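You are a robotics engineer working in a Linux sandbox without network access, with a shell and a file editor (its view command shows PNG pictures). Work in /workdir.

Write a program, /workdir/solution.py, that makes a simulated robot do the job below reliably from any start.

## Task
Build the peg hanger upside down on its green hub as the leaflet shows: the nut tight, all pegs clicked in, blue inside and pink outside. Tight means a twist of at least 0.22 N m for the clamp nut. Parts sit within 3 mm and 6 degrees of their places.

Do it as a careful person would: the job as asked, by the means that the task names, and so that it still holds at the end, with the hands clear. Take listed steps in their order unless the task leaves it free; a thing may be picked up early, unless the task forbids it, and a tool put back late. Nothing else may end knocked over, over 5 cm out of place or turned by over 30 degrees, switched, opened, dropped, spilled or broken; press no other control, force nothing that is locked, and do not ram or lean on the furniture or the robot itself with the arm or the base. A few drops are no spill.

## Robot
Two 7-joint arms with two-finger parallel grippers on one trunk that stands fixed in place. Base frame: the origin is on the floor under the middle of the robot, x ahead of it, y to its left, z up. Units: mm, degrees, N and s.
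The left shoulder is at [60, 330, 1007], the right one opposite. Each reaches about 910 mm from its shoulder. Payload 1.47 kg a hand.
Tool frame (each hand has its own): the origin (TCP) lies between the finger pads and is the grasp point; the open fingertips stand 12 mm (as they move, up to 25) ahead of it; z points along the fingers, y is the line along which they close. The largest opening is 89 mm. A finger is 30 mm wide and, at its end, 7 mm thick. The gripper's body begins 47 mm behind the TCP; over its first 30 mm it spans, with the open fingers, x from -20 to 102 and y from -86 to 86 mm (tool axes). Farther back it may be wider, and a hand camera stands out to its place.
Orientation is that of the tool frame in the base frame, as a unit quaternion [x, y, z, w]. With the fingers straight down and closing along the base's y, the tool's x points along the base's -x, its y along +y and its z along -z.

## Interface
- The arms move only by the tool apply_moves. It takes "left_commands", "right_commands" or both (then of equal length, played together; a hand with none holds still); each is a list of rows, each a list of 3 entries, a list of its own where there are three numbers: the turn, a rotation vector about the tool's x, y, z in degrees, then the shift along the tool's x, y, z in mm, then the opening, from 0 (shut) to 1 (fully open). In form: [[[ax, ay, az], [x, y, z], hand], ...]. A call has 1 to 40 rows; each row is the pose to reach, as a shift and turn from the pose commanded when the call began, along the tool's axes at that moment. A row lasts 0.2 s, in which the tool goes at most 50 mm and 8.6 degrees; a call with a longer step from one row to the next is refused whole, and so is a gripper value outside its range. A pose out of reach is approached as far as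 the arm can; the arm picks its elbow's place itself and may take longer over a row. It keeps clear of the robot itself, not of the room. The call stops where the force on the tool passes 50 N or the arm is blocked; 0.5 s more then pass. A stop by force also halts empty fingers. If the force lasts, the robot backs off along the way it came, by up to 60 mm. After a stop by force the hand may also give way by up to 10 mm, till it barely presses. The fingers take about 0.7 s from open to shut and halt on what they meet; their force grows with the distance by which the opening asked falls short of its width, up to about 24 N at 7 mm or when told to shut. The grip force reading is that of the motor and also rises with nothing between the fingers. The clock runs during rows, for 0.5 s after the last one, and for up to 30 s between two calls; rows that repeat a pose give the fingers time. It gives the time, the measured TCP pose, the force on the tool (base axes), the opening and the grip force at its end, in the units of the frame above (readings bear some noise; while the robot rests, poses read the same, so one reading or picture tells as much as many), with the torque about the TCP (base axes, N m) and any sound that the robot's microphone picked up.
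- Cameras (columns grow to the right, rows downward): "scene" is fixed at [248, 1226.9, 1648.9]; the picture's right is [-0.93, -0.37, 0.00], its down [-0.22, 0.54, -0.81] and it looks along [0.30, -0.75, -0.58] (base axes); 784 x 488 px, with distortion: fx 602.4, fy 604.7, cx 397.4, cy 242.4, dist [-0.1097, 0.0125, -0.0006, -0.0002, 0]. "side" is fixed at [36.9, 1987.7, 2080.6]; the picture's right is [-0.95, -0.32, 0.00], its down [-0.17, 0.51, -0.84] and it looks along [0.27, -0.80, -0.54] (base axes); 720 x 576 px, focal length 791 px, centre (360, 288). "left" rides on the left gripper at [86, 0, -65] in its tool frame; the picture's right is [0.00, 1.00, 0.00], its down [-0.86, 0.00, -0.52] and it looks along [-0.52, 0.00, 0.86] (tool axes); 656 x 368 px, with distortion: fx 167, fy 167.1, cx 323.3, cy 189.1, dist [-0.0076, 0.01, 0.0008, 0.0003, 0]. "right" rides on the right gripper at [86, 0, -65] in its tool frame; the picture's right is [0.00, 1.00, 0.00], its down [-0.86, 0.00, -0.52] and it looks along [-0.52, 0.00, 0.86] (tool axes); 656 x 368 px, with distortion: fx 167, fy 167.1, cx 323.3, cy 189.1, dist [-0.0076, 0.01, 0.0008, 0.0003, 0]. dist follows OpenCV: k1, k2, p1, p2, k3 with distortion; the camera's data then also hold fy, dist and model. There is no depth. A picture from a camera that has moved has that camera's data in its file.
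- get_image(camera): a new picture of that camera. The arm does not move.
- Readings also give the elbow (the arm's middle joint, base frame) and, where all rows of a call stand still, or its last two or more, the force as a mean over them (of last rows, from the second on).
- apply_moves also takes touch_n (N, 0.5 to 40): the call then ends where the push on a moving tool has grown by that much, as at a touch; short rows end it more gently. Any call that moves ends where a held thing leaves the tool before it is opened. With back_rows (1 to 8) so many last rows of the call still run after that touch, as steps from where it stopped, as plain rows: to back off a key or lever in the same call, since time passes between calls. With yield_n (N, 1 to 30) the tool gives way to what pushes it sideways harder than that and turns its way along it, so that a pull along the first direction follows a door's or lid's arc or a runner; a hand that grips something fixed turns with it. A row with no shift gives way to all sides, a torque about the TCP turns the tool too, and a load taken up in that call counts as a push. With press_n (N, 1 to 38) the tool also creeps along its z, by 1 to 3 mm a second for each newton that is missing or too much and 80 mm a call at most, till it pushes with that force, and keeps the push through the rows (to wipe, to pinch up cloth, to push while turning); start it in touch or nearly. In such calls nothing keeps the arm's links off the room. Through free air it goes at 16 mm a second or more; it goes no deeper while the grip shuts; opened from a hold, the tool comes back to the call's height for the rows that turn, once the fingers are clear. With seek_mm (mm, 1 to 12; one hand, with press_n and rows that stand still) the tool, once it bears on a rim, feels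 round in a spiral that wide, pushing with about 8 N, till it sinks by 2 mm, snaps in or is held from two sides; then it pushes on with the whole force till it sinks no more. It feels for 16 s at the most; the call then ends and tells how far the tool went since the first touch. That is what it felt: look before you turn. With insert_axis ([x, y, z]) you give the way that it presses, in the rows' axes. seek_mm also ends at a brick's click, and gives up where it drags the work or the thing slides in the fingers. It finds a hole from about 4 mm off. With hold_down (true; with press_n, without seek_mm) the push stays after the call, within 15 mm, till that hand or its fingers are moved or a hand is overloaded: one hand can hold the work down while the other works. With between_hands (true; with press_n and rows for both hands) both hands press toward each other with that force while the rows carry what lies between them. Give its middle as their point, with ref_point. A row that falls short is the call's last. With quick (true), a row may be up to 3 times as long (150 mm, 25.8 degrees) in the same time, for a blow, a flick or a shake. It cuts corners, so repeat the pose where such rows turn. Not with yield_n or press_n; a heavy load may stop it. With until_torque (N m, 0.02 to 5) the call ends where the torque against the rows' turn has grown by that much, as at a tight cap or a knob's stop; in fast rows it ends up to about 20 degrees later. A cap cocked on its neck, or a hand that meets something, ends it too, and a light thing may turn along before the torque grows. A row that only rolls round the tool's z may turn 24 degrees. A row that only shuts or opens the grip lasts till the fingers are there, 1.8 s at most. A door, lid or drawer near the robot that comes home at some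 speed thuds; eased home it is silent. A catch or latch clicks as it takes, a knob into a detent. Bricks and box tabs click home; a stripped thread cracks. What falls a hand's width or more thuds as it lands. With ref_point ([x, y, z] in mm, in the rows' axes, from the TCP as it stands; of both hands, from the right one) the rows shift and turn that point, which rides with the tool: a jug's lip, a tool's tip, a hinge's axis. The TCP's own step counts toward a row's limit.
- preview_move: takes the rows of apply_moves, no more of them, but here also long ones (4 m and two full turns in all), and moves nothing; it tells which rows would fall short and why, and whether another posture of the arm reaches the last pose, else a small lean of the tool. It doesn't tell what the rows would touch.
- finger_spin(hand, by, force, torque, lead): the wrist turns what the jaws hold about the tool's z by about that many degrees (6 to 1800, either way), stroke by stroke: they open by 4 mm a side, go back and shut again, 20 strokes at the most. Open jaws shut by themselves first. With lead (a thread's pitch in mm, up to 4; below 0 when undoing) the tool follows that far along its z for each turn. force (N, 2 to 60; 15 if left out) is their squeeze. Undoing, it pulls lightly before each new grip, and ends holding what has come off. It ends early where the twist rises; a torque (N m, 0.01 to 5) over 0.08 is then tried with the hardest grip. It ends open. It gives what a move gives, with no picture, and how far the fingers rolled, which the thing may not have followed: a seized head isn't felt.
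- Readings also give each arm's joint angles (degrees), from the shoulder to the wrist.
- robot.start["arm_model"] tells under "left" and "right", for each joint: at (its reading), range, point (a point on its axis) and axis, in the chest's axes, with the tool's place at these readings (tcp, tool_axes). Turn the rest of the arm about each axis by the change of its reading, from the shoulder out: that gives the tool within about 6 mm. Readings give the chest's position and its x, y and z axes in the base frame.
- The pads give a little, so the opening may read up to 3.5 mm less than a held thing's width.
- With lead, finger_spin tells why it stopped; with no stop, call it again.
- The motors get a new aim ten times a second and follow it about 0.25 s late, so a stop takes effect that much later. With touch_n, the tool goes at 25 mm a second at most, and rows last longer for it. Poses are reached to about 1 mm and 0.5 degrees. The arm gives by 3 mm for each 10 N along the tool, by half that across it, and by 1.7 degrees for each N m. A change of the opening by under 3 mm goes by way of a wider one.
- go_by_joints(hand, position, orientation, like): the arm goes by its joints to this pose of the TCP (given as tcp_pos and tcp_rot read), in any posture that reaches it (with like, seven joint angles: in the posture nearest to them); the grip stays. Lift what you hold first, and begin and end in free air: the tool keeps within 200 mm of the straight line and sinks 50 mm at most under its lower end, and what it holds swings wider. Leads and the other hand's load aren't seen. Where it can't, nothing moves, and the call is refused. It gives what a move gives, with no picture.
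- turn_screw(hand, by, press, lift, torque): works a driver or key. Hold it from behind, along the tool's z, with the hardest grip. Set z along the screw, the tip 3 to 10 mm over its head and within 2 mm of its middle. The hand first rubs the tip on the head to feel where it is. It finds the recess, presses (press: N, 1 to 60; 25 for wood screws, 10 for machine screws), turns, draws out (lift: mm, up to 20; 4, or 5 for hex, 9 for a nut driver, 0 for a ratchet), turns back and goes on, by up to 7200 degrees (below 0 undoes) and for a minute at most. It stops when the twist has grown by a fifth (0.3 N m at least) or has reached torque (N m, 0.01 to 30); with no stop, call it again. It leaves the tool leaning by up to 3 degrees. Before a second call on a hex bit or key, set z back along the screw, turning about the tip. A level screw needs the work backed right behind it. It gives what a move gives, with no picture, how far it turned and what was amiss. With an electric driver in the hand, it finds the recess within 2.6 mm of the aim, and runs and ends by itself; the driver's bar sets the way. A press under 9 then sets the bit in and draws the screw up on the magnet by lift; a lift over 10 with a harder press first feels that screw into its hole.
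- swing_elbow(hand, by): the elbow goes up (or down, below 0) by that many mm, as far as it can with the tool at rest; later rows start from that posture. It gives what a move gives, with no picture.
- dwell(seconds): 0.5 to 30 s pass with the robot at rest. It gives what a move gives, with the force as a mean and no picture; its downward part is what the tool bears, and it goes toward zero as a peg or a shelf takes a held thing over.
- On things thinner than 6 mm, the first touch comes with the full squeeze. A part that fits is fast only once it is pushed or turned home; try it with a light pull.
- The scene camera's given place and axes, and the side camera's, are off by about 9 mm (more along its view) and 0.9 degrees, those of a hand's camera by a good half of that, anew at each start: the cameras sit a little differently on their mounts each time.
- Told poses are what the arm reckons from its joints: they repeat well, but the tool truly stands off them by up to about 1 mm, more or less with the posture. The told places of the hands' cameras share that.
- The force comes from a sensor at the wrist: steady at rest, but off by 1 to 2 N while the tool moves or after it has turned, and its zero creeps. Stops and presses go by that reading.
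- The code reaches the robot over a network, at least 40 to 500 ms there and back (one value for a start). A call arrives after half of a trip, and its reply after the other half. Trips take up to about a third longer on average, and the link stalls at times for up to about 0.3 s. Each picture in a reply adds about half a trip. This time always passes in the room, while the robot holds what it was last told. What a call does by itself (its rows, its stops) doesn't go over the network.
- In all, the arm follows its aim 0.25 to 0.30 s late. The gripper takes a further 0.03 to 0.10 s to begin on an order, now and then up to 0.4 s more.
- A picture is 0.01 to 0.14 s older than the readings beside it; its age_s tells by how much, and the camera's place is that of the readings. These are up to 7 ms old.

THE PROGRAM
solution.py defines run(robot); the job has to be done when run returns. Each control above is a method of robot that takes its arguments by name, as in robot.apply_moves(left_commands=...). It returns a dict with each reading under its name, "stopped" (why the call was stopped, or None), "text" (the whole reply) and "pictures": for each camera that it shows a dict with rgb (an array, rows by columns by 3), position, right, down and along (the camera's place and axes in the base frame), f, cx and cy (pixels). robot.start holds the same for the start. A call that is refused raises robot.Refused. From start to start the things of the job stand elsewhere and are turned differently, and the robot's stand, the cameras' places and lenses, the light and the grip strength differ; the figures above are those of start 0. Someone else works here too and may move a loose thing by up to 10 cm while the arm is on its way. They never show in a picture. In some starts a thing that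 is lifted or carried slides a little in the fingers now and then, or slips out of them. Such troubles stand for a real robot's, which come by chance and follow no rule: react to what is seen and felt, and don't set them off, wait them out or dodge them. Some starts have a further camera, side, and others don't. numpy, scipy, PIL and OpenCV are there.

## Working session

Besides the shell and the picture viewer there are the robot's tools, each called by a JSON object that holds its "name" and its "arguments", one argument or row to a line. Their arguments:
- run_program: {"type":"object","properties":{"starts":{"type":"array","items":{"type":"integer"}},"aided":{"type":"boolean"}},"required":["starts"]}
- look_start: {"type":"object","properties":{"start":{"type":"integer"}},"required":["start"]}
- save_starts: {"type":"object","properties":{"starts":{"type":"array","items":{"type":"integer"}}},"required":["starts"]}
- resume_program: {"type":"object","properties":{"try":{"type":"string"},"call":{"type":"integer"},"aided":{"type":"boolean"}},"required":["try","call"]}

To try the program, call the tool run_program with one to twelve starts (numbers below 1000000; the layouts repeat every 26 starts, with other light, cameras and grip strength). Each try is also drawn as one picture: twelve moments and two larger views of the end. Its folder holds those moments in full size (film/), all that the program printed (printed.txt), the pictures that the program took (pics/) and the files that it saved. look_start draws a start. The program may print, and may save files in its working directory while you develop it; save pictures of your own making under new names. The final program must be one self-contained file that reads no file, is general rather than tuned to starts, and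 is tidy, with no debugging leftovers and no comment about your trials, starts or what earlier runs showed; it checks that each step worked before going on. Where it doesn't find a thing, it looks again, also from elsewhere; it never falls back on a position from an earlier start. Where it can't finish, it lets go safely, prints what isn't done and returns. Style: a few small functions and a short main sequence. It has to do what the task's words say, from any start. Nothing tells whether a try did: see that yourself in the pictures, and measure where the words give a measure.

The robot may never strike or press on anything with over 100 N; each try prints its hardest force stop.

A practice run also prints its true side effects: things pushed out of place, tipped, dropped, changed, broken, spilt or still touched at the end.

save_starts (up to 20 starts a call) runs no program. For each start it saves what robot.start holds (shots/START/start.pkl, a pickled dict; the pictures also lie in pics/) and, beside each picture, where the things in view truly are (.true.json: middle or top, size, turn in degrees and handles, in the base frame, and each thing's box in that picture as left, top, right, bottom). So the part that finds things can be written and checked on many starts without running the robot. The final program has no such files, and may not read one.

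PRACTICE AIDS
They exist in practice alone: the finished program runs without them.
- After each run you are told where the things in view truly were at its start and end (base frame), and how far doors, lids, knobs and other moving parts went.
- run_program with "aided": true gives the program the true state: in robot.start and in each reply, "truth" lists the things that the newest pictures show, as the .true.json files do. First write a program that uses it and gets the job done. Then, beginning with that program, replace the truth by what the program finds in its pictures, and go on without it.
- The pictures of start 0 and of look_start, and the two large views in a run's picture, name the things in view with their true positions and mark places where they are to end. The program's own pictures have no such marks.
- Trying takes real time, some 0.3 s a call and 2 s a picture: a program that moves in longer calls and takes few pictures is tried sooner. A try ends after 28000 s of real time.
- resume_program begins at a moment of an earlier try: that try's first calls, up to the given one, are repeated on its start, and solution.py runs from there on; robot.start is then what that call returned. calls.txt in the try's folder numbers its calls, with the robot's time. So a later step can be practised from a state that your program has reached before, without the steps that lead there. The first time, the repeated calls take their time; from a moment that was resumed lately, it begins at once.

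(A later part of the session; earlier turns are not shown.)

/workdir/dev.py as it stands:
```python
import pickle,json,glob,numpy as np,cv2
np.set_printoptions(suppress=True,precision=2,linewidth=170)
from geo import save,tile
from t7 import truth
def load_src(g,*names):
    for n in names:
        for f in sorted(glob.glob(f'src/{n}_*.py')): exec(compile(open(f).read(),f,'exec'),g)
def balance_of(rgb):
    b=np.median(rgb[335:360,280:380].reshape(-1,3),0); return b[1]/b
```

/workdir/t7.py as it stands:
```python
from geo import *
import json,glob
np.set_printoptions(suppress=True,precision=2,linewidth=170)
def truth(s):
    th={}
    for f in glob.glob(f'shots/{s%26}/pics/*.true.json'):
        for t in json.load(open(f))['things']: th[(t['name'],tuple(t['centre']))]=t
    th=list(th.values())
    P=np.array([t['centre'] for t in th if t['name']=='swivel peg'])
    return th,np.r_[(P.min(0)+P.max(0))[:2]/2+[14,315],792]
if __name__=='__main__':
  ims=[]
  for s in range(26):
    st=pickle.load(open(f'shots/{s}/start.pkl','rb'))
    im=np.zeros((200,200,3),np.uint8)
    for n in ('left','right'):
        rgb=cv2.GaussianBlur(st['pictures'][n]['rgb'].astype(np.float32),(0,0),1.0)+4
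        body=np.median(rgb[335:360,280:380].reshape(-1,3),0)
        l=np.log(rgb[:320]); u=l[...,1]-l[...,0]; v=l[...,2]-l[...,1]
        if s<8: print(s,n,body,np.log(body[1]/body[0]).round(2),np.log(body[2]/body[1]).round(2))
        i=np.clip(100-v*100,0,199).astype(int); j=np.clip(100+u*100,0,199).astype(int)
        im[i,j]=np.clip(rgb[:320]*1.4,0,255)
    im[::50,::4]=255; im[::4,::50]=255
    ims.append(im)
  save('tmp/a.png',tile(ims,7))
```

```bash
cd /workdir; cat src/h_steps.py
```

```text
# ---------------------------------------------------------------- steps

TIGHT, PITCH, THREAD, HUB_PLAY = 0.3, 1.25, 8.3, 1.0


def close_on(pick, seen):
    """Comes down on a part that was just seen and shuts the fingers on it; gives the pick's route, moved with the part."""
    hand, part, hold = pick.hand, pick.part, pick.hold
    route, part.pose = seen @ inv(part.pose) @ pick.route, seen
    hand.move(shift(*hold.up(seen) * (hold.hover - 8)) @ route[0], route[0], step=4, touch_n=5)
    if np.linalg.norm(place(hand.pose) - place(route[0])) > 4:
        raise Trouble("the fingers met something on their way down")
    hand.move(opening=0)
    if abs(hand.width - hold.width) > (6 if part.kind in SOCKETS and part.rest() else 3.5):
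        hand.move(opening=max(pick.opening, hand.width + 10))
        raise Trouble(f"the fingers didn't get hold of the {part.name}")
    hand.held, hand.hold, hand.grip = part, hold, pick.grip @ screw(unscrew(inv(route[0]) @ hand.pose) * [1, 0, 1, 0, 1, 0])
    return route


def last_look(bench, pick):
    """Brings the hand over a part and measures its pose; gives None if it doesn't seem to lie there as was thought."""
    hand, part, hold = pick.hand, pick.part, pick.hold
    hover = shift(*hold.up(part.pose) * hold.hover) @ pick.route[0]
    bench.travel(hand, shift(z=RISE - hold.hover) @ hover, hover, opening=pick.opening)
    pictures = [bench.hide(hand.picture(), part)]
    guesses = part.pose @ SLIDES[:None if hold is HOLDS["arm"][0] else 1]
    seen, met = best_fit(pictures, guesses, (SOLIDS if part.rest() else PIECES)[part.kind], hold.spread, part.pose @ inv(hold.rest))
    note("last look", part.kind, unscrew(inv(part.pose) @ seen), met, part.kind == "arm" and round(bosses(pictures, seen), 1), part=seen, kind=part.kind)
    if is_there(part, met) and (part.kind != "arm" or part.seen_close or bosses(pictures, seen) >= 0):
        return seen


def take(pick, seen):
    """Grasps a part and lifts it into free air."""
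    hand, part, hold = pick.hand, pick.part, pick.hold
    route = close_on(pick, seen)
    if part.kind in SOCKETS and part.rest():
        # The width tells better than a picture whether a peg lies flat or on its edge.
        hand.hold = min(HOLDS[part.kind][1:], key=lambda other: (abs(other.width - hand.width), other is not hold))
        hand.grip = inv(hand.hold.rest) @ hold.rest @ hand.grip
    if hand.move(*route[1:], step=10):
        raise Trouble(f"the {part.name} caught on something")


def let_go(hand):
    hand.held = None
    hand.move(opening=hand.hold.opening)
    hand.move(shift(z=hand.hold.clear) @ hand.pose, step=15)


def meet(bench, holder, other, pose, tool, opening):
    """Takes the held part to a pose, and the other hand from behind to a pose of its tool near by."""
    bench.travel(holder, pose @ holder.grip)
    bench.swing(other, tool @ shift(z=-90))
    other.move(tool @ shift(z=-90), tool, opening=opening, step=15)


def look_in_hand(bench, hand):
    """Shows the held part to the other hand's camera, and measures how it has slid or swung between the pads."""
    part, other = hand.held, bench.other(hand)
    watching = hand.grip @ shift(z=25) @ turn(X, 90 * hand.side) @ shift(z=-125)
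    pose = meeting_place(bench, hand, other, watching)
    if pose is None:
        return
    meet(bench, hand, other, pose, pose @ watching, 89)
    picture, pads = other.picture().without(apply(hand.pose, gripper(round(hand.width)))), hand.pose @ shift(z=15)
    slides = grid(range(-21, 22, 3), [0], range(-21, 22, 3), [0], range(-70, 71, 4), [0]).reshape(-1, 6)
    poses = about(pads, screw(slides)) @ part.pose
    rgb = picture.sample(apply(poses, SHAPES[part.kind][::5]))
    cover = ((2 * share(COLOURS[part.kind], rgb) - 1) * (rgb.max(-1) > 1)).mean(1) - abs(slides).sum(1) / 1000
    seen, met = best_fit([picture], [poses[cover.argmax()], part.pose], ALL_PIECES[part.kind], (3, 0, 3, 0, 3, 0), pads)
    note("shown", slides[cover.argmax()], round(cover.max(), 2), unscrew(inv(pads) @ seen @ inv(part.pose) @ pads), met, place(hand.pose), part=seen, kind=part.kind)
    if met.max() > 0.2:
        hand.grip, part.pose = inv(seen) @ hand.pose, seen


def hand_over(bench, giver, goal):
    """Passes the held part to the other hand, if that can take it upright; gives the hand that has it and the goal's offset."""
    look_in_hand(bench, giver)
    pick, offset = taking_over(bench, giver, goal)
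    if not pick:
        return giver, None
    taker, part, meeting = pick.hand, pick.part, pick.route[0] @ inv(pick.grip)
    meet(bench, giver, taker, meeting, pick.route[-1], pick.opening)
    note("taking over", "taker", place(pick.grip), pick.grip[:3, 2], "giver", place(giver.grip), giver.grip[:3, 2])
    seen, part.pose = part.pose, meeting
    try:
        close_on(pick, seen)
        giver.held = None
        giver.move(opening=giver.width + 12)
    finally:
        free = taker if giver.held else giver
        free.move(free.pose @ shift(z=-120), step=15)
    return taker, offset


def check_grip(hand, picture):
    """Measures anew how an arm that is held upright sits between the pads."""
    part, pads = hand.held, hand.pose @ shift(z=15)
    if hand.hold is HOLDS["arm"][0]:
        guesses = [skew @ part.pose @ slide for skew in about(pads, turn(Z, both_ways(0, 6, 12))) for slide in SLIDES]
        guesses += [sag @ part.pose for sag in about(pads, turn(Y, both_ways(5, 10, 15)))]
        seen, met = best_fit([picture], guesses, PIECES["arm"], (3, 1, 1, 0, 1, 1), pads)
        note("in hand", unscrew(inv(pads) @ seen @ inv(part.pose) @ pads), met, part=seen, kind="arm")
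        if np.sort(met[1:])[-2] > 0.6:
            hand.grip, part.pose = inv(seen) @ hand.pose, seen


def sight(bench, hand, tool, target):
    """The nearest pose over the tool's goal from which the camera sees past the fingers to a target."""
    def lean(points):
        return bearing((points - place(CAMERA))[..., [2, 0]] * [1, -1])

    tops, body = bench.heights(hand.held), hand.body()
    for up, back in sorted(itertools.product((25, 40, 55, 90), range(0, 61, 10)), key=sum):
        poses = np.array([shift(*-way * ring(bearing(tool[:3, 0]))[:2], up) @ tool for way in (back, 0)])
        if (lean(apply(inv(poses[0]), target)) < lean(body[body[:, 2] > -46]).min() - 5
                and hand.reaches(poses).all() and tops.room(poses, body) > 3):
            return poses
    return [shift(z=hand.hold.clear) @ tool] * 2


def aim_at_hub(bench, hand, goal, offset):
    """Brings the held part just over its goal and measures both; gives the tool's pose that would seat it."""
    tool = goal.host.pose @ offset @ hand.grip
    bench.travel(hand, shift(z=hand.hold.clear) @ tool, shift(z=min(hand.hold.clear, 20)) @ tool)
    picture = hand.picture()
    check_grip(hand, picture)
    hub, _ = measure([bench.hide(picture, goal.host)], goal.host.pose, PIECES["hub"], (0.7, 0.7, 0, 0, 0, 0))
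    return hub @ offset @ hand.grip


def aim_at_socket(bench, hand, goal, offset):
    """Measures a socket from close by and brings the held peg over it; gives the tool's pose that would seat it."""
    socket = goal.host.pose @ goal.offset
    look, above = sight(bench, hand, goal.host.pose @ offset @ hand.grip, apply(socket, STEM * Z))
    bench.travel(hand, look)
    guesses = [socket @ shift(y=way) for way in (0, 3, -3, 6, -6)]
    seen, met = best_fit([bench.hide(hand.picture(), goal.host)], guesses, PIECES["socket"], (2, 2, 0, 0, 0, 0))
    note("socket", unscrew(inv(socket) @ seen), met, place(look) - place(goal.host.pose @ offset @ hand.grip))
    if met[0] > 0.5:
        goal.host.pose = seen @ inv(goal.offset)
    tool = goal.host.pose @ offset @ hand.grip
    hand.move(above, shift(z=15) @ tool, step=10)
    return tool


def over(hand, tool):
    return hand.pose[2, 3] - tool[2, 3]


def seat_arm(bench, hand, goal, offset):
    """Lowers the arm's root hole onto its pin."""
    tool = aim_at_hub(bench, hand, goal, offset)
    hand.move(shift(z=14) @ tool, shift(z=-1) @ tool, step=2, touch_n=3)
    if over(hand, tool) > 2.5:
        hand.press(3, seek_mm=3)
    if over(hand, tool) > 5.5:
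        return False
    hand.move(tool, step=1, touch_n=8)
    return True


def screw_down(hand, tool, way):
    """Screws the nut, which has so many mm to go, down till it is tight; tool is the hand's pose by then."""
    stopped = None
    while way > -8 and not stopped:
        if hand.width > hand.hold.width + 8:
            hand.move(shift(*place(tool) + max(way, 1) * Z - place(hand.pose)) @ hand.pose, opening=hand.width, step=2, touch_n=3)
        if over(hand, tool) > THREAD + 2.5:
            raise Trouble("the nut isn't on its thread")
        reply = hand.robot.finger_spin(hand=hand.name, by=720, force=20, torque=TIGHT, lead=PITCH)
        stopped, way = hand.read(reply), way - PITCH * reply["fingers rolled"] / 360
    if way > 3 or "rose to the torque" not in hand.text:
        raise Trouble("the nut doesn't come down tight")


def seat_nut(bench, hand, goal, offset):
    """Sets the nut on the stud and screws it down; it isn't lifted off again, as the hub would come with it."""
    tool = aim_at_hub(bench, hand, goal, offset)
    hand.move(shift(z=14) @ tool, tool, step=2, touch_n=3)
    if over(hand, tool) > THREAD + 2:
        hand.press(3, seek_mm=3)
    hand.held = None
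    if over(hand, tool) > THREAD + 2:
        hand.move(opening=hand.hold.opening)
    screw_down(hand, tool, min(over(hand, tool), THREAD))
    return True


def seat_peg(bench, hand, goal, offset):
    """Pushes the peg into its socket till it clicks."""
    tool, hand.sound = aim_at_socket(bench, hand, goal, offset), None
    hand.move(shift(z=11) @ tool, shift(z=-5) @ tool, step=1, touch_n=5)
    if hand.sound != "snap" and over(hand, tool) > 4:
        hand.press(4, seek_mm=4)
    for force in (7, 12):
        if hand.sound != "snap" and over(hand, tool) < 4:
            hand.press(force, rest=5)
    return hand.sound == "snap"


SEAT = {"arm": seat_arm, "nut": seat_nut, "blue": seat_peg, "pink": seat_peg}


def set_aside(bench, hand, goal=None):
    """Puts the held part down, an upright peg into the rack, where it can be taken with a better grip."""
    part, spot = hand.held, free_spot(bench, hand, goal)
    bench.travel(hand, shift(z=RISE) @ spot @ hand.grip)
    hand.move(shift(z=20) @ spot @ hand.grip, step=5, touch_n=8)
    check_grip(hand, hand.picture())
    tool = spot @ hand.grip
    hand.move(shift(z=13) @ tool, shift(z=-6) @ tool, step=2, touch_n=3)
    if not hand.hold.back and over(hand, tool) > 4:
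        hand.press(3, seek_mm=5)
    part.pose = spot
    let_go(hand)


def sits(bench, part, pictures):
    """Measures a mounted part, which may have turned a little with the hub; tells whether it is in its place."""
    if part.kind == "nut":
        return from_above(pictures, apply(part.pose, place(SPOKES @ shift(28, 0, 4))), "green").mean() > 0.4
    guesses = about(bench.hub.pose, turn(Z, [0, 2.5, -2.5])) @ part.pose
    spread = (1, 1, 1, 0, 0, 1) if part.kind == "arm" else (1, 1, 0, 0, 0, 0)
    pictures = [bench.hide(picture, part) for picture in pictures]
    seen, met = best_fit(pictures, guesses, PIECES[part.kind], spread)
    note("sits", part.kind, len(pictures), unscrew(inv(part.pose) @ seen), met, part.kind == "arm" and round(bosses(pictures, seen), 1), part=seen, kind=part.kind)
    if not is_there(part, met) or seen[2, 3] > part.pose[2, 3] + 3.5 or apart(seen, part.pose) > (4 if part.kind == "arm" else 9):
        return False
    if part.kind == "arm":
        part.pose = shift(z=part.pose[2, 3] - seen[2, 3]) @ seen
    return part.kind != "arm" or bosses(pictures, seen) >= 0


def inspect(bench, parts):
    """Looks at mounted parts from several sides; those that aren't in their places count as loose again."""
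    for views in CHECK_VIEWS:
        pictures = [bench.view(bench.nearest(bench.hub), place(bench.hub.pose), *view) for view in views]
        parts = [part for part in parts if not sits(bench, part, pictures)]
        if not parts:
            return
    for part in parts:
        part.mounted = False
    raise Trouble(f"a {parts[0].name} isn't in its place")


def deliver(bench, hand, goal, offset):
    """Seats the held part at its goal, lets go and looks whether it sits there; a peg that pops out counts as loose."""
    part, hand.sound = hand.held, None
    for attempt in range(3):
        if attempt:
            look_in_hand(bench, hand)
        if SEAT[part.kind](bench, hand, goal, offset):
            part.pose = goal.host.pose @ offset
            let_go(hand)
            part.mounted = hand.sound != "pop"
            return sits(bench, part, [hand.picture()]) or inspect(bench, [part])
        hand.move(shift(z=20) @ hand.pose, step=10)
    raise Trouble(f"the {part.name} doesn't go into its place")


def empty_hands(bench):
    """Puts down what the hands hold, and tells whether they are empty then."""
    for hand, step in itertools.product(bench.hands, (look_in_hand, set_aside, set_aside)):
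        try:
            if hand.held:
                step(bench, hand)
        except Trouble as trouble:
            print(f"While putting a part down: {trouble}.")
    return not any(hand.held for hand in bench.hands)


def tighten(bench, nut, goal):
    """Screws down a nut that was left loose on the stud."""
    options = place_options(bench, "nut", goal, nut)
    if not options:
        raise Trouble("the nut can't be reached on the stud")
    (hand, i), (_, offset) = min(options.items(), key=lambda way: way[1][0])
    hand.hold, seat = HOLDS["nut"][0], goal.host.pose @ offset
    bench.travel(hand, shift(z=35) @ seat @ hand.hold.grips[i], opening=hand.hold.opening)
    screw_down(hand, seat @ hand.hold.grips[i], min(nut.pose[2, 3] - seat[2, 3], THREAD))
    nut.pose, nut.mounted = seat, True
    let_go(hand)


def press_home(bench, peg):
    """Presses with shut fingertips on a peg that stands in its socket unclicked."""
    top, tops = apply(peg.pose, 80 * Z), bench.heights(peg)
    for yaw, tilt, hand in itertools.product((0, 90, 180, 270), (0, 20, 40), bench.hands):
        tool = flat(*top, bearing(top - hand.shoulder) + yaw) @ pointing(0, tilt) @ shift(15 * (tilt > 0), 0, -FINGERTIP)
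        if hand.reaches(tool, 25)[0] and tops.room(tool, gripper(0)) > 2:
            bench.travel(hand, shift(z=25) @ tool, opening=0)
            hand.move(shift(z=8) @ tool, shift(z=-3) @ tool, step=1, touch_n=5)
            hand.press(10, rest=5)
            note("pressed home", over(hand, tool), hand.sound)
            hand.move(shift(z=25) @ tool, step=15)
            peg.mounted = True
            return inspect(bench, [peg])
    raise Trouble(f"the {peg.name} can't be pressed home")


def nudge(bench, part, stick, hand, route, pose):
    """Pushes a part that the fingers can't get round into the open, if need be with a peg, and finds it again."""
    note("NUDGE", part.kind, part.middle(), place(pose @ MIDDLES[part.kind]), hand.name, stick and place(stick.part.pose), route[1][:3, 2], place(route[0]), place(route[1]), place(route[2]))
    if stick:
        seen = last_look(bench, stick)
        if seen is None:
            return bench.find_again(stick.part)
        take(stick, seen)
    hand.move(opening=0)
    bench.travel(hand, shift(z=40) @ route[0], route[0])
    if not hand.move(route[1], step=5, touch_n=4):
        hand.move(route[2], step=5, touch_n=10)
        hand.move(route[1], step=10)
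    hand.move(route[0], step=10)
    part.pose = pose
    if stick:
        set_aside(bench, hand)
    bench.find_again(part)


def move_on(bench, name, goals, stalls):
    """Takes one part to one of the goals, or at least to where it is easier to take."""
    for part, goal in itertools.product(bench.loose(name), goals):
        if name in SOCKETS and part.off(goal.host.pose @ goal.offset) < 6:
            return press_home(bench, part)
        if name == "nut" and part.off(goal.host.pose @ goal.offset) < THREAD + 4:
            return tighten(bench, part, goal)
    picks = {part: pick_options(bench, part) for part in bench.loose(name)}
    for part in picks:
        push = not picks[part] and (part.rest() or name not in SOCKETS) and best_push(bench, part)
        if push:
            return nudge(bench, part, *push)
    pick, goal, offset = next_move(bench, name, picks, goals, stalls)
    note("PLAN", name, pick=pick, goal=None if offset is None else goal.host.pose @ offset)
    hand, seen = pick.hand, last_look(bench, pick)
    if seen is None:
        return bench.find_again(pick.part)
    if pick.part.off(seen) > 6:
        pick.part.pose = seen
        return
    take(pick, seen)
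    if offset is not None and hand.hold is not HOLDS[name][0]:
        hand, offset = hand_over(bench, hand, goal)
    if offset is None:
        return set_aside(bench, hand, goal)
    deliver(bench, hand, goal, offset)


def mount(bench, name, goals):
    """Fills all the goals with loose parts of one kind; gives up after some tries in a row that fill none."""
    history = []
    while len(history) < 30:
        mounted = [part for part in bench.parts if part.mounted and part.kind == name]
        vacant = [goal for goal in goals if all(apart(part.pose, goal.host.pose @ goal.offset) > 20 for part in mounted)]
        history.append(len(vacant))
        if history[-9:] == [len(vacant)] * 9:
            break
        try:
            if not vacant:
                return inspect(bench, mounted)
            move_on(bench, name, vacant, history.count(len(vacant)) - 1)
        except Trouble as trouble:
            print(f"Looking again: {trouble}.")
            note("TROUBLE", trouble)
            if not empty_hands(bench):
                break
            bench.survey()
            note("survey", parts=bench.parts)
    raise Trouble(f"a {NAMES[name]} couldn't be fitted")


def straighten(bench, arm, pin):
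    """Takes an arm to either end of the hub's play in the jig and back to the middle, which leaves it straight."""
    hold, options = HOLDS["arm"][0], place_options(bench, "arm", pin, arm)
    if not options:
        raise Trouble("an arm can't be reached to set it straight")
    hand, i = min(options, key=lambda key: hold.costs[key[1]] + abs(hold.frames[key[1], 0, 3] - 102) / 2)
    hand.hold, tool = hold, bench.hub.pose @ pin.offset @ hold.grips[i]
    note("straighten", hand.name, place(hold.frames[i]), tool[:3, 2])
    bench.travel(hand, shift(z=hold.clear) @ tool, opening=44)
    if not hand.move(tool, step=4, touch_n=5):
        hand.move(opening=0)
        hand.move(*about(bench.hub.pose, turn(Z, [HUB_PLAY, -HUB_PLAY, 0])) @ tool, step=1, rest=2)
        arm.pose = bench.hub.pose @ pin.offset
    let_go(hand)


def align(bench, arms, pins):
    """Sets straight the arms that the nut has dragged askew."""
    pairs = [(arm, min(pins, key=lambda pin: arm.off(bench.hub.pose @ pin.offset))) for arm in arms]
    for _ in range(3):
        pictures = [bench.view(bench.nearest(bench.hub), place(bench.hub.pose), *view) for view in CHECK_VIEWS[0]]
        skewed = [(arm, pin) for arm, pin in pairs if sits(bench, arm, pictures) and arm.off(bench.hub.pose @ pin.offset) > 2.5]
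        note("skew", np.array([arm.off(bench.hub.pose @ pin.offset) for arm, pin in pairs]))
        if not skewed:
            return
        for arm, pin in skewed:
            straighten(bench, arm, pin)


def build(bench):
    bench.survey(bench.find_hub())
    note("survey", unscrew(bench.hub.pose), [hand.mount for hand in bench.hands], parts=bench.parts)
    pins = [Goal(bench.hub, spoke @ shift(PIN_RADIUS), [(0, 0)]) for spoke in SPOKES]
    mount(bench, "arm", pins)
    arms = [part for part in bench.parts if part.mounted]
    mount(bench, "nut", [Goal(bench.hub, shift(z=ARM_TOP), [(abs(yaw) / 90, yaw) for yaw in range(-180, 180, 15)])])
    turns = [(3 * abs(yaw), yaw + side) for yaw in both_ways(0, 20, 45, 70) for side in (0, 180)]
    for colour, along in SOCKETS.items():
        align(bench, arms, pins)
        mount(bench, colour, [Goal(arm, shift(along, 0, BOSS_TOP - STEM), turns) for arm in arms])


def run(robot):
    bench = Bench(robot)
    try:
        build(bench)
        print("The peg hanger is built.")
    except Trouble as trouble:
        missing = {name: count - sum(part.mounted and part.kind == name for part in bench.parts) for name, count in COUNTS.items()}
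        print(f"Stopped: {trouble}. Not fitted:", ", ".join(f"{count} x {NAMES[name]}" for name, count in missing.items() if count))
        empty_hands(bench)
    for hand in bench.hands:
        with contextlib.suppress(Trouble):
            bench.park(hand)
```

View /workdir/runs/041_start199/film.png

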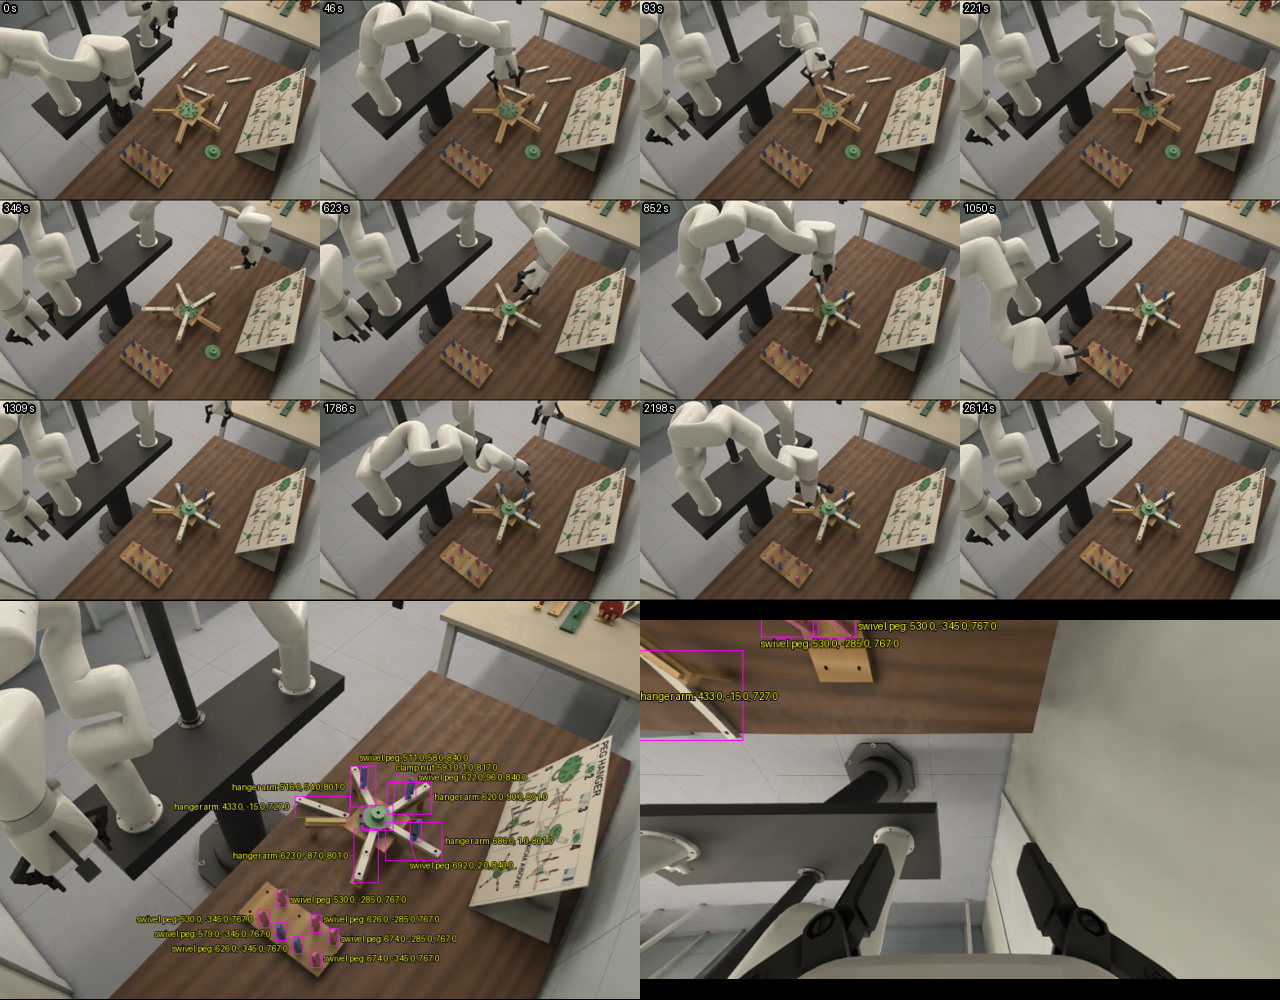

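```bash
cd /workdir; ls runs/041_start199/film; awk '$2>=960 && $2<=1330' runs/041_start199/calls.txt | awk '{printf "%s:%s:%s ", $1,$2,substr($4,1,2)} END {print ""}'; python3 - <<'E'
import json,glob
for f in sorted(glob.glob('runs/041_start199/pics/*.json'))[:3]:
    print(f, json.load(open(f)))
E
grep -n get_image runs/041_start199/calls.txt | awk '{n++; if ($2>=960 && $2<=1330) printf "%d@%s(call %s) ", n, $2, $1}'
```

```text
00_0s.png
01_46s.png
02_93s.png
03_221s.png
04_346s.png
05_623s.png
06_852s.png
07_1050s.png
08_1309s.png
09_1786s.png
10_2198s.png
11_2614s.png
455:961.2:ap 456:963.5:go 457:965.0:ap 458:965.2:ge 459:966.7:ap 460:969.9:ap 461:987.2:ap 462:988.3:ap 463:990.0:ap 464:992.2:go 465:994.7:ap 466:996.4:go 467:998.9:go 468:1000.9:ap 469:1001.1:ge 470:1003.9:go 471:1006.2:go 472:1008.3:ap 473:1009.9:go 474:1012.2:go 475:1014.5:ap 476:1017.7:ap 477:1017.8:ge 478:1020.3:ap 479:1024.2:ap 480:1025.2:ap 481:1026.7:ap 482:1027.8:ap 483:1029.2:go 484:1030.7:go 485:1032.1:ap 486:1032.3:ge 487:1033.6:ap 488:1035.5:go 489:1037.3:go 490:1039.1:go 491:1040.4:ap 492:1040.6:ge 493:1042.5:go 494:1044.2:go 495:1046.0:go 496:1046.2:ge 497:1048.3:go 498:1050.1:go 499:1052.0:go 500:1052.3:ge 501:1054.3:go 502:1056.2:go 503:1058.8:go 504:1060.6:go 505:1060.8:ge 506:1061.9:ap 507:1063.6:go 508:1065.4:go 509:1067.1:go 510:1068.4:ap 511:1068.6:ge 512:1070.5:go 513:1073.1:go 514:1074.9:go 515:1075.0:ge 516:1077.0:go 517:1078.7:go 518:1080.5:go 519:1080.7:ge 520:1086.9:go 521:1088.8:go 522:1090.8:go 523:1091.8:ap 524:1092.1:ge 525:1096.3:ap 526:1097.7:ap 527:1100.5:ap 528:1101.8:ap 529:1103.1:go 530:1104.0:ap 531:1104.2:ge 532:1105.6:ap 533:1108.9:ap 534:1126.2:ap 535:1127.5:ap 536:1129.2:ap 537:1131.4:go 538:1133.9:ap 539:1135.7:go 540:1138.1:go 541:1141.0:ap 542:1141.2:ge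 543:1144.0:go 544:1146.3:go 545:1148.5:ap 546:1150.9:go 547:1152.3:ap 548:1152.5:ge 549:1153.9:ap 550:1157.2:ap 551:1174.6:ap 552:1175.7:ap 553:1177.4:ap 554:1179.8:go 555:1182.1:ap 556:1183.9:go 557:1185.6:go 558:1187.7:ap 559:1187.9:ge 560:1190.6:go 561:1192.2:go 562:1194.2:ap 563:1196.5:go 564:1198.0:ap 565:1198.1:ge 566:1199.5:ap 567:1204.4:ap 568:1206.3:ap 569:1208.2:ap 570:1209.6:ap 571:1211.5:ap 572:1213.8:go 573:1216.2:ap 574:1218.7:go 575:1220.3:go 576:1223.4:ap 577:1223.6:ge 578:1226.4:go 579:1228.7:go 580:1231.0:ap 581:1233.8:go 582:1235.8:go 583:1238.3:ap 584:1241.4:ap 585:1241.6:ge 586:1245.1:ap 587:1246.2:ap 588:1247.6:ap 589:1248.7:ap 590:1250.6:go 591:1252.4:go 592:1254.3:go 593:1255.8:ap 594:1256.0:ge 595:1257.9:go 596:1259.7:go 597:1261.6:go 598:1261.8:ge 599:1263.7:go 600:1265.5:go 601:1267.3:go 602:1267.4:ge 603:1269.3:go 604:1271.1:go 605:1272.9:go 606:1273.1:ge 607:1275.1:go 608:1277.0:go 609:1278.8:go 610:1281.4:go 611:1281.5:ge 612:1282.7:ap 613:1284.4:go 614:1286.2:go 615:1287.9:go 616:1289.4:ap 617:1289.6:ge 618:1291.5:go 619:1293.5:go 620:1296.1:go 621:1296.3:ge 622:1298.2:go 623:1300.0:go 624:1301.8:go 625:1302.0:ge 626:1308.7:go 627:1310.8:go 628:1312.6:go 629:1313.7:ap 630:1313.9:ge 631:1318.1:ap 632:1319.2:ap 633:1322.2:ap 634:1323.2:ap 635:1325.5:go 636:1327.2:ap 637:1327.4:ge 638:1329.0:ap 
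runs/041_start199/pics/000_left.json {'position': [296.0, 88.4, 1174.2], 'right': [-0.0008, 1.0, 0.0004], 'down': [0.8569, 0.0005, 0.5155], 'along': [0.5155, 0.0008, -0.8569], 'f': 167.0, 'cx': 323.3, 'cy': 189.1, 'fy': 167.1, 'dist': [-0.0076, 0.01, 0.0008, 0.0003, 0], 'model': 'radial', 'age_s': 0.133}
runs/041_start199/pics/000_right.json {'position': [386.1, -242.2, 1082.1], 'right': [0.0002, 1.0, -0.0009], 'down': [0.8574, 0.0003, 0.5147], 'along': [0.5147, -0.0009, -0.8574], 'f': 167.0, 'cx': 323.3, 'cy': 189.1, 'fy': 167.1, 'dist': [-0.0076, 0.01, 0.0008, 0.0003, 0], 'model': 'radial', 'age_s': 0.122}
runs/041_start199/pics/000_scene.json {'position': [847.8, -525.8, 1657.7], 'right': [0.7928, 0.6095, 0.0], 'down': [0.4988, -0.6489, -0.5746], 'along': [-0.3502, 0.4555, -0.8184], 'f': 517.8, 'cx': 397.4, 'cy': 242.4, 'fy': 519.8, 'dist': [-0.1097, 0.0125, -0.0006, -0.0002, 0], 'model': 'radial', 'age_s': 0.123}
75@965.2(call 458:458) 76@1001.1(call 469:469) 77@1017.8(call 477:477) 78@1032.3(call 486:486) 79@1040.6(call 492:492) 80@1046.2(call 496:496) 81@1052.3(call 500:500) 82@1060.8(call 505:505) 83@1068.6(call 511:511) 84@1075.0(call 515:515) 85@1080.7(call 519:519) 86@1092.1(call 524:524) 87@1104.2(call 531:531) 88@1141.2(call 542:542) 89@1152.5(call 548:548) 90@1187.9(call 559:559) 91@1198.1(call 565:565) 92@1223.6(call 577:577) 93@1241.6(call 585:585) 94@1256.0(call 594:594) 95@1261.8(call 598:598) 96@1267.4(call 602:602) 97@1273.1(call 606:606) 98@1281.5(call 611:611) 99@1289.6(call 617:617) 100@1296.3(call 621:621) 101@1302.0(call 625:625) 102@1313.9(call 630:630) 103@1327.4(call 637:637) 
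```

```bash
cd /workdir; cat > t104.py <<'E'
from dev import *
fs=sorted(glob.glob('runs/041_start199/film/*'))
print(fs)
ims=[cv2.imread(f) for f in fs]
print(ims[0].shape)
import numpy as np
h,w=ims[0].shape[:2]
cr=[cv2.resize(im[int(.3*h):int(.8*h),int(.38*w):int(.75*w)],None,fx=2,fy=2,interpolation=cv2.INTER_CUBIC) for im in ims[4:10]]
cv2.imwrite('tmp/a.png',np.vstack([np.hstack(cr[:3]),np.hstack(cr[3:])]))
E
python3 t104.py
```

```text
['runs/041_start199/film/00_0s.png', 'runs/041_start199/film/01_46s.png', 'runs/041_start199/film/02_93s.png', 'runs/041_start199/film/03_221s.png', 'runs/041_start199/film/04_346s.png', 'runs/041_start199/film/05_623s.png', 'runs/041_start199/film/06_852s.png', 'runs/041_start199/film/07_1050s.png', 'runs/041_start199/film/08_1309s.png', 'runs/041_start199/film/09_1786s.png', 'runs/041_start199/film/10_2198s.png', 'runs/041_start199/film/11_2614s.png']
(400, 640, 3)
```

View /workdir/tmp/a.png

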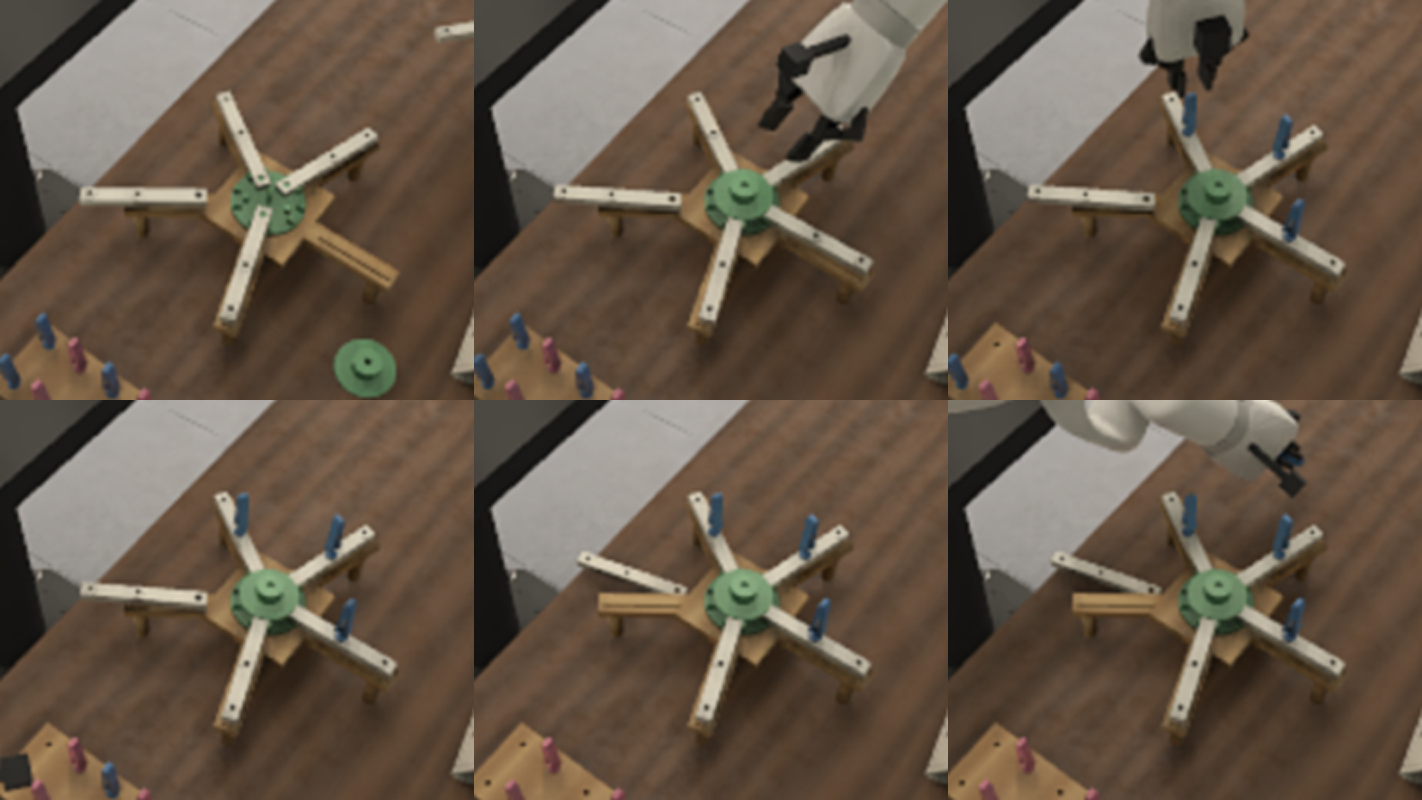

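```bash
cd /workdir; grep -n get_image runs/041_start199/calls.txt | awk '{n++; if ($2>=190 && $2<=420) printf "%d@%s(call %s) ", n, $2, $1}'; ls runs/041_start199/pics/*.png | sed -n 25,60p | xargs -n1 basename | tr '\n' ' '
cat > t105.py <<'E'
from dev import *
import numpy as np, sys
fs=sorted(glob.glob(sys.argv[1]+'/pics/*.png'))
want=[int(a) for a in sys.argv[2:]]
ims=[]
for n in want:
    f=[x for x in fs if int(x.split('/')[-1][:3])==n][0]
    im=cv2.imread(f); cv2.putText(im,f.split('/')[-1],(5,20),0,.7,(0,255,255),2); ims.append(im)
while len(ims)%2: ims.append(0*ims[0])
cv2.imwrite('tmp/a.png',np.vstack([np.hstack(ims[i:i+2]) for i in range(0,len(ims),2)]))
E
```

```text
27@198.3(call 116:116) 28@212.4(call 125:125) 29@222.0(call 130:130) 30@228.5(call 134:134) 31@242.8(call 143:143) 32@252.8(call 148:148) 33@261.7(call 153:153) 34@267.6(call 157:157) 35@273.6(call 161:161) 36@287.3(call 169:169) 37@296.5(call 174:174) 38@304.4(call 178:178) 39@319.2(call 187:187) 40@329.0(call 192:192) 41@337.8(call 198:198) 42@355.9(call 208:208) 43@365.7(call 213:213) 44@370.6(call 217:217) 45@376.2(call 221:221) 46@381.6(call 225:225) 47@395.9(call 232:232) 48@413.2(call 242:242) 1009_left.png 1013_left.png 1017_left.png 1022_right.png 1029_right.png 1041_left.png 1047_right.png 104_left.png 1059_left.png 1064_right.png 1076_left.png 1085_right.png 1095_right.png 1099_right.png 109_left.png 1103_right.png 1107_right.png 1112_left.png 1118_left.png 1123_left.png 1127_left.png 1132_right.png 1139_right.png 113_left.png 1151_left.png 1157_right.png 1169_left.png 1175_right.png 1188_left.png 1197_right.png 119_right.png 1206_right.png 1210_right.png 1214_right.png 1218_right.png 1223_left.png 
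```

```bash
cd /workdir; cat src/e_see.py
```

```text
# ---------------------------------------------------------------- finding things

# First guesses along an arm, since a fit doesn't find holes that are far off.
SLIDES = np.array([shift(way) for way in (0, -6, 6, -12, 12)])


def plane(middle, half, z, cell=2.0):
    """A level grid of points round a middle, half mm to each side."""
    half = np.broadcast_to(half, 2)
    return grid(*(np.arange(m - h, m + h, cell) for m, h in zip(middle, half)), [z])[:, :, 0]


def from_above(pictures, points, colour):
    """At each point, from -1 where the pictures show the table there to 1 where they show the colour."""
    total = sum(votes(colour, picture.sample(points)) / picture.distance(points)[..., None] ** 2 for picture in pictures)
    return np.float32(total[..., 0] / (total[..., 1] + 1e-12))


def peaks(scores, least, spacing):
    """The cells of a map's local maxima, the best first."""
    scores = ndimage.gaussian_filter(scores.astype(float), 0.7)
    cells, found = np.argwhere((scores == ndimage.maximum_filter(scores, spacing)) & (scores > least)), []
    for cell in sorted(map(tuple, cells), key=lambda cell: -scores[cell]):
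        if all(abs(np.subtract(cell, other)).max() > spacing / 2 for other in found):
            found.append(cell)
    return found


def match(image, inside, around):
    return cv2.filter2D(image, -1, inside / inside.sum() - around / around.sum(), borderType=cv2.BORDER_CONSTANT)


def find_hub(pictures):
    """The hub roughly: a green disc in a wooden surround at the same place in all pictures."""
    radius, best = np.linalg.norm(plane((0, 0), 66, 0, 4), axis=-1), (0, None)
    for z in range(600, 950, 10):
        points = plane((600, 0), (350, 500), z, 4)
        rgb = np.array([picture.sample(points) for picture in pictures])
        image = (share("green", rgb) - share("wood", rgb)).mean(0).astype(np.float32)
        scores = match(image, radius < 44, (radius > 48) & (radius < 60))
        best = max(best, (scores.max(), tuple(points.reshape(-1, 3)[scores.argmax()])))
    if best[0] < 0.7:
        return None
    hubs = flat(*best[1]) @ turn(Z, np.arange(-36, 36.0))
    rails = np.concatenate([apply(spoke, solid((85, 165, -10, 10, -4, -4))) for spoke in SPOKES])
    return max(hubs, key=lambda hub: sum(share("wood", p.sample(apply(hub, rails))).sum() for p in pictures))


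def calibrate(pictures, hub):
    """Finds the hub and a camera's error on its mount together, from views all round; also tells how much outline was met."""
    def model(guess, numbers):
        for picture in pictures:
            picture.pose = picture.told @ screw(numbers[:6])
            yield from ((picture, guess @ flat(*numbers[6:]), piece) for piece in PIECES["hub"])

    fits = [(guess, *fit(functools.partial(model, guess), [6, 6, 6, 0.6, 0.6, 0.6, 10, 10, 10, 3], (12, 6, 3, 1.5)))
            for guess in (shift(z=z) @ hub for z in range(-20, 21, 10))]
    guess, numbers, met = max(fits, key=lambda result: result[2].mean())
    for picture in pictures:
        picture.pose = picture.told @ screw(numbers[:6])
    return guess @ flat(*numbers[6:]), numbers[:6], met.mean()


def find_tall(pictures, hub):
    """Points on top of big pale things beyond the hub, such as the leaflet, which leans back from its foot."""
    pictures = [picture.without(apply(hub, JIG)) for picture in pictures]
    points = plane(place(hub)[:2] + [350, 0], (250, 800), hub[2, 3] - JIG_HEIGHT, 4)
    image = from_above(pictures, points, "white")
    nearest_seen = ndimage.distance_transform_edt(image == 0, return_distances=False, return_indices=True)
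    pale = ndimage.binary_opening(image[tuple(nearest_seen)] > 0.1, np.ones((7, 7)))
    pale = np.maximum.accumulate(ndimage.binary_propagation(ndimage.binary_erosion(pale, np.ones((13, 13))), mask=pale))
    points[..., 2] += np.minimum(4 + 2.2 * 4 * pale.cumsum(0), 280)
    return points[pale]


def measure(pictures, pose, pieces, spread, frame=None):
    """Fits a thing's pose to its pieces' outlines, and tells what share of each was met in each picture.

    spread holds how far off the pose may be along and about the axes of its own frame, or of the given one.
    """
    free, frame = np.flatnonzero(spread), pose if frame is None else frame
    moved = lambda numbers: about(frame, screw(numbers @ np.eye(6)[free])) @ pose
    numbers, met = fit(lambda numbers: ((picture, moved(numbers), piece) for picture in pictures for piece in pieces),
                       np.array(spread)[free], (5, 2.5, 1.2))
    return moved(numbers), met.reshape(len(pictures), -1)


def best_fit(pictures, poses, pieces, spread, frame=None):
    """Measures from several first guesses in the pictures that show most; gives the best, and how well each piece was met."""
    corners = apply(poses[0], pieces[0].corners)
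    inside = np.linspace(corners, corners.mean(0), 4)
    near = sorted(pictures, key=lambda picture: -((picture.sample(inside).max(-1) > 1) / picture.distance(inside)).sum())[:4]
    pose, met = max((measure(near, pose, pieces, spread, frame) for pose in poses), key=lambda result: result[1].sum())
    return pose, met.max(0)


def is_there(part, met):
    """Whether enough of a part's outline was met, and of an upright arm one of the holes."""
    return met[0] > 0.22 and (part.kind != "arm" or part.rest() or met[1:].max() > 0.3)


def bosses(pictures, arm):
    """From -1 to 1, whether the dark flanks of an arm's bosses show where they should: only they tell its upper side."""
    dips, flank = [], np.arange(5, 11.1, 0.25)[:, None, None] * ring(np.arange(-35, 36, 10))
    for picture, x, heading in itertools.product(pictures, SOCKETS.values(), (0, 180)):
        boss = arm @ flat(x, 0, BOSS_TOP - 1, heading)
        eye, rgb = apply(inv(boss), place(picture.pose)), picture.sample(apply(boss, flank))
        if np.linalg.norm(eye) < min(3 * eye[0], 3 * eye[2], 450) and rgb.max(-1).min() > 1:
            light = np.log(rgb.mean((1, 2)))
            dips.append((np.minimum(np.maximum.accumulate(light), np.maximum.accumulate(light[::-1])[::-1]) - light).max())
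    return min(np.minimum(dips, 0.15).mean() / 0.03 - 1, 1) if dips else 0


def find_arms(pictures, points):
    image, offsets = from_above(pictures, points + ARM_TOP * Z, "white"), plane((1, 1), 91, 0)
    yaws, scores, found = np.arange(0, 180, 4), [], []
    for yaw in yaws:
        along, across, _ = np.moveaxis(abs(offsets @ turn(Z, yaw)[:3, :3]), -1, 0)
        scores.append(match(image, (along < 76) & (across < 8), (along < 88) & (across < 24) & ((along > 79) | (across > 16))))
    for cell in peaks(np.max(scores, 0), 1.15, 13):
        middle = flat(*points[cell], yaws[np.argmax([score[cell] for score in scores])])
        if all(abs(apply(inv(arm), place(middle))[1]) > 12 or apart(arm @ shift(66.5), middle) > 110 for arm in found):
            guesses = np.concatenate([middle @ turn(Z, end) @ shift(-66.5) @ SLIDES for end in (0, 180)])
            pose, met = best_fit(pictures, guesses, PIECES["arm"], (5, 3, 0, 0, 0, 3))
            if min(met[0], met[1:].max()) > 0.3:
                found.append(pose)
    return found


def find_nuts(pictures, points):
    radius = np.linalg.norm(plane((1, 1), 57, 0), axis=-1)
    scores = match(from_above(pictures, points + 4 * Z, "green"), radius < 35, (radius > 40) & (radius < 52))
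    fits = [best_fit(pictures, [shift(*points[cell])], PIECES["nut"], (5, 5, 0, 0, 0, 0)) for cell in peaks(scores, 1.2, 35)]
    return [pose for pose, met in fits if met[0] > 0.3]


def find_pegs(pictures, points, colour):
    """Pegs that stand in the rack: their colour fills the same upright line in all pictures."""
    points = points[::2, ::2] + [0, 0, RACK_HEIGHT - STEM]
    scores = np.mean([from_above(pictures, points + z * Z, colour) for z in (25, 42, 58, 75)], 0)
    fits = [best_fit(pictures, shift(*points[cell]) @ turn(Z, range(0, 180, 30)), PIECES[colour], (3, 3, 0, 0, 0, 20))
            for cell in peaks(scores, 0.6, 9)]
    return [pose for pose, met in fits if met[0] > 0.4]


def find_upright(pictures, points, kind):
    """The parts of a kind that rest upright: a fit that lets them lean or rise doesn't move them."""
    poses = find_pegs(pictures, points, kind) if kind in SOCKETS else (find_arms if kind == "arm" else find_nuts)(pictures, points)
    return [part for part in (Part(kind, pose) for pose in poses)
            if part.off(best_fit(pictures, [part.pose], PIECES[kind], (2, 2, 2, 3, 3, 3), part.pose @ MIDDLES[kind])[0]) < 4]


def find_table(pictures, points):
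    """The lines that bound the table's top."""
    bare = ndimage.binary_opening(from_above(pictures, points, "white") < -0.6, iterations=12)
    return ConvexHull(cv2.boxPoints(cv2.minAreaRect(points[bare][:, :2].astype(np.float32)))).equations
```

```bash
cd /workdir; ls runs/041_start199/pics/*.png | xargs -n1 basename | sort -n | sed -n 28,56p | tr '\n' ' '
```

```text
124_right.png 129_right.png 133_right.png 142_left.png 152_left.png 158_left.png 162_left.png 172_left.png 178_left.png 183_left.png 188_left.png 192_left.png 201_left.png 207_left.png 211_left.png 221_left.png 227_left.png 233_left.png 244_left.png 250_left.png 254_left.png 258_left.png 262_left.png 270_right.png 281_right.png 293_left.png 301_left.png 315_left.png 322_left.png 
```

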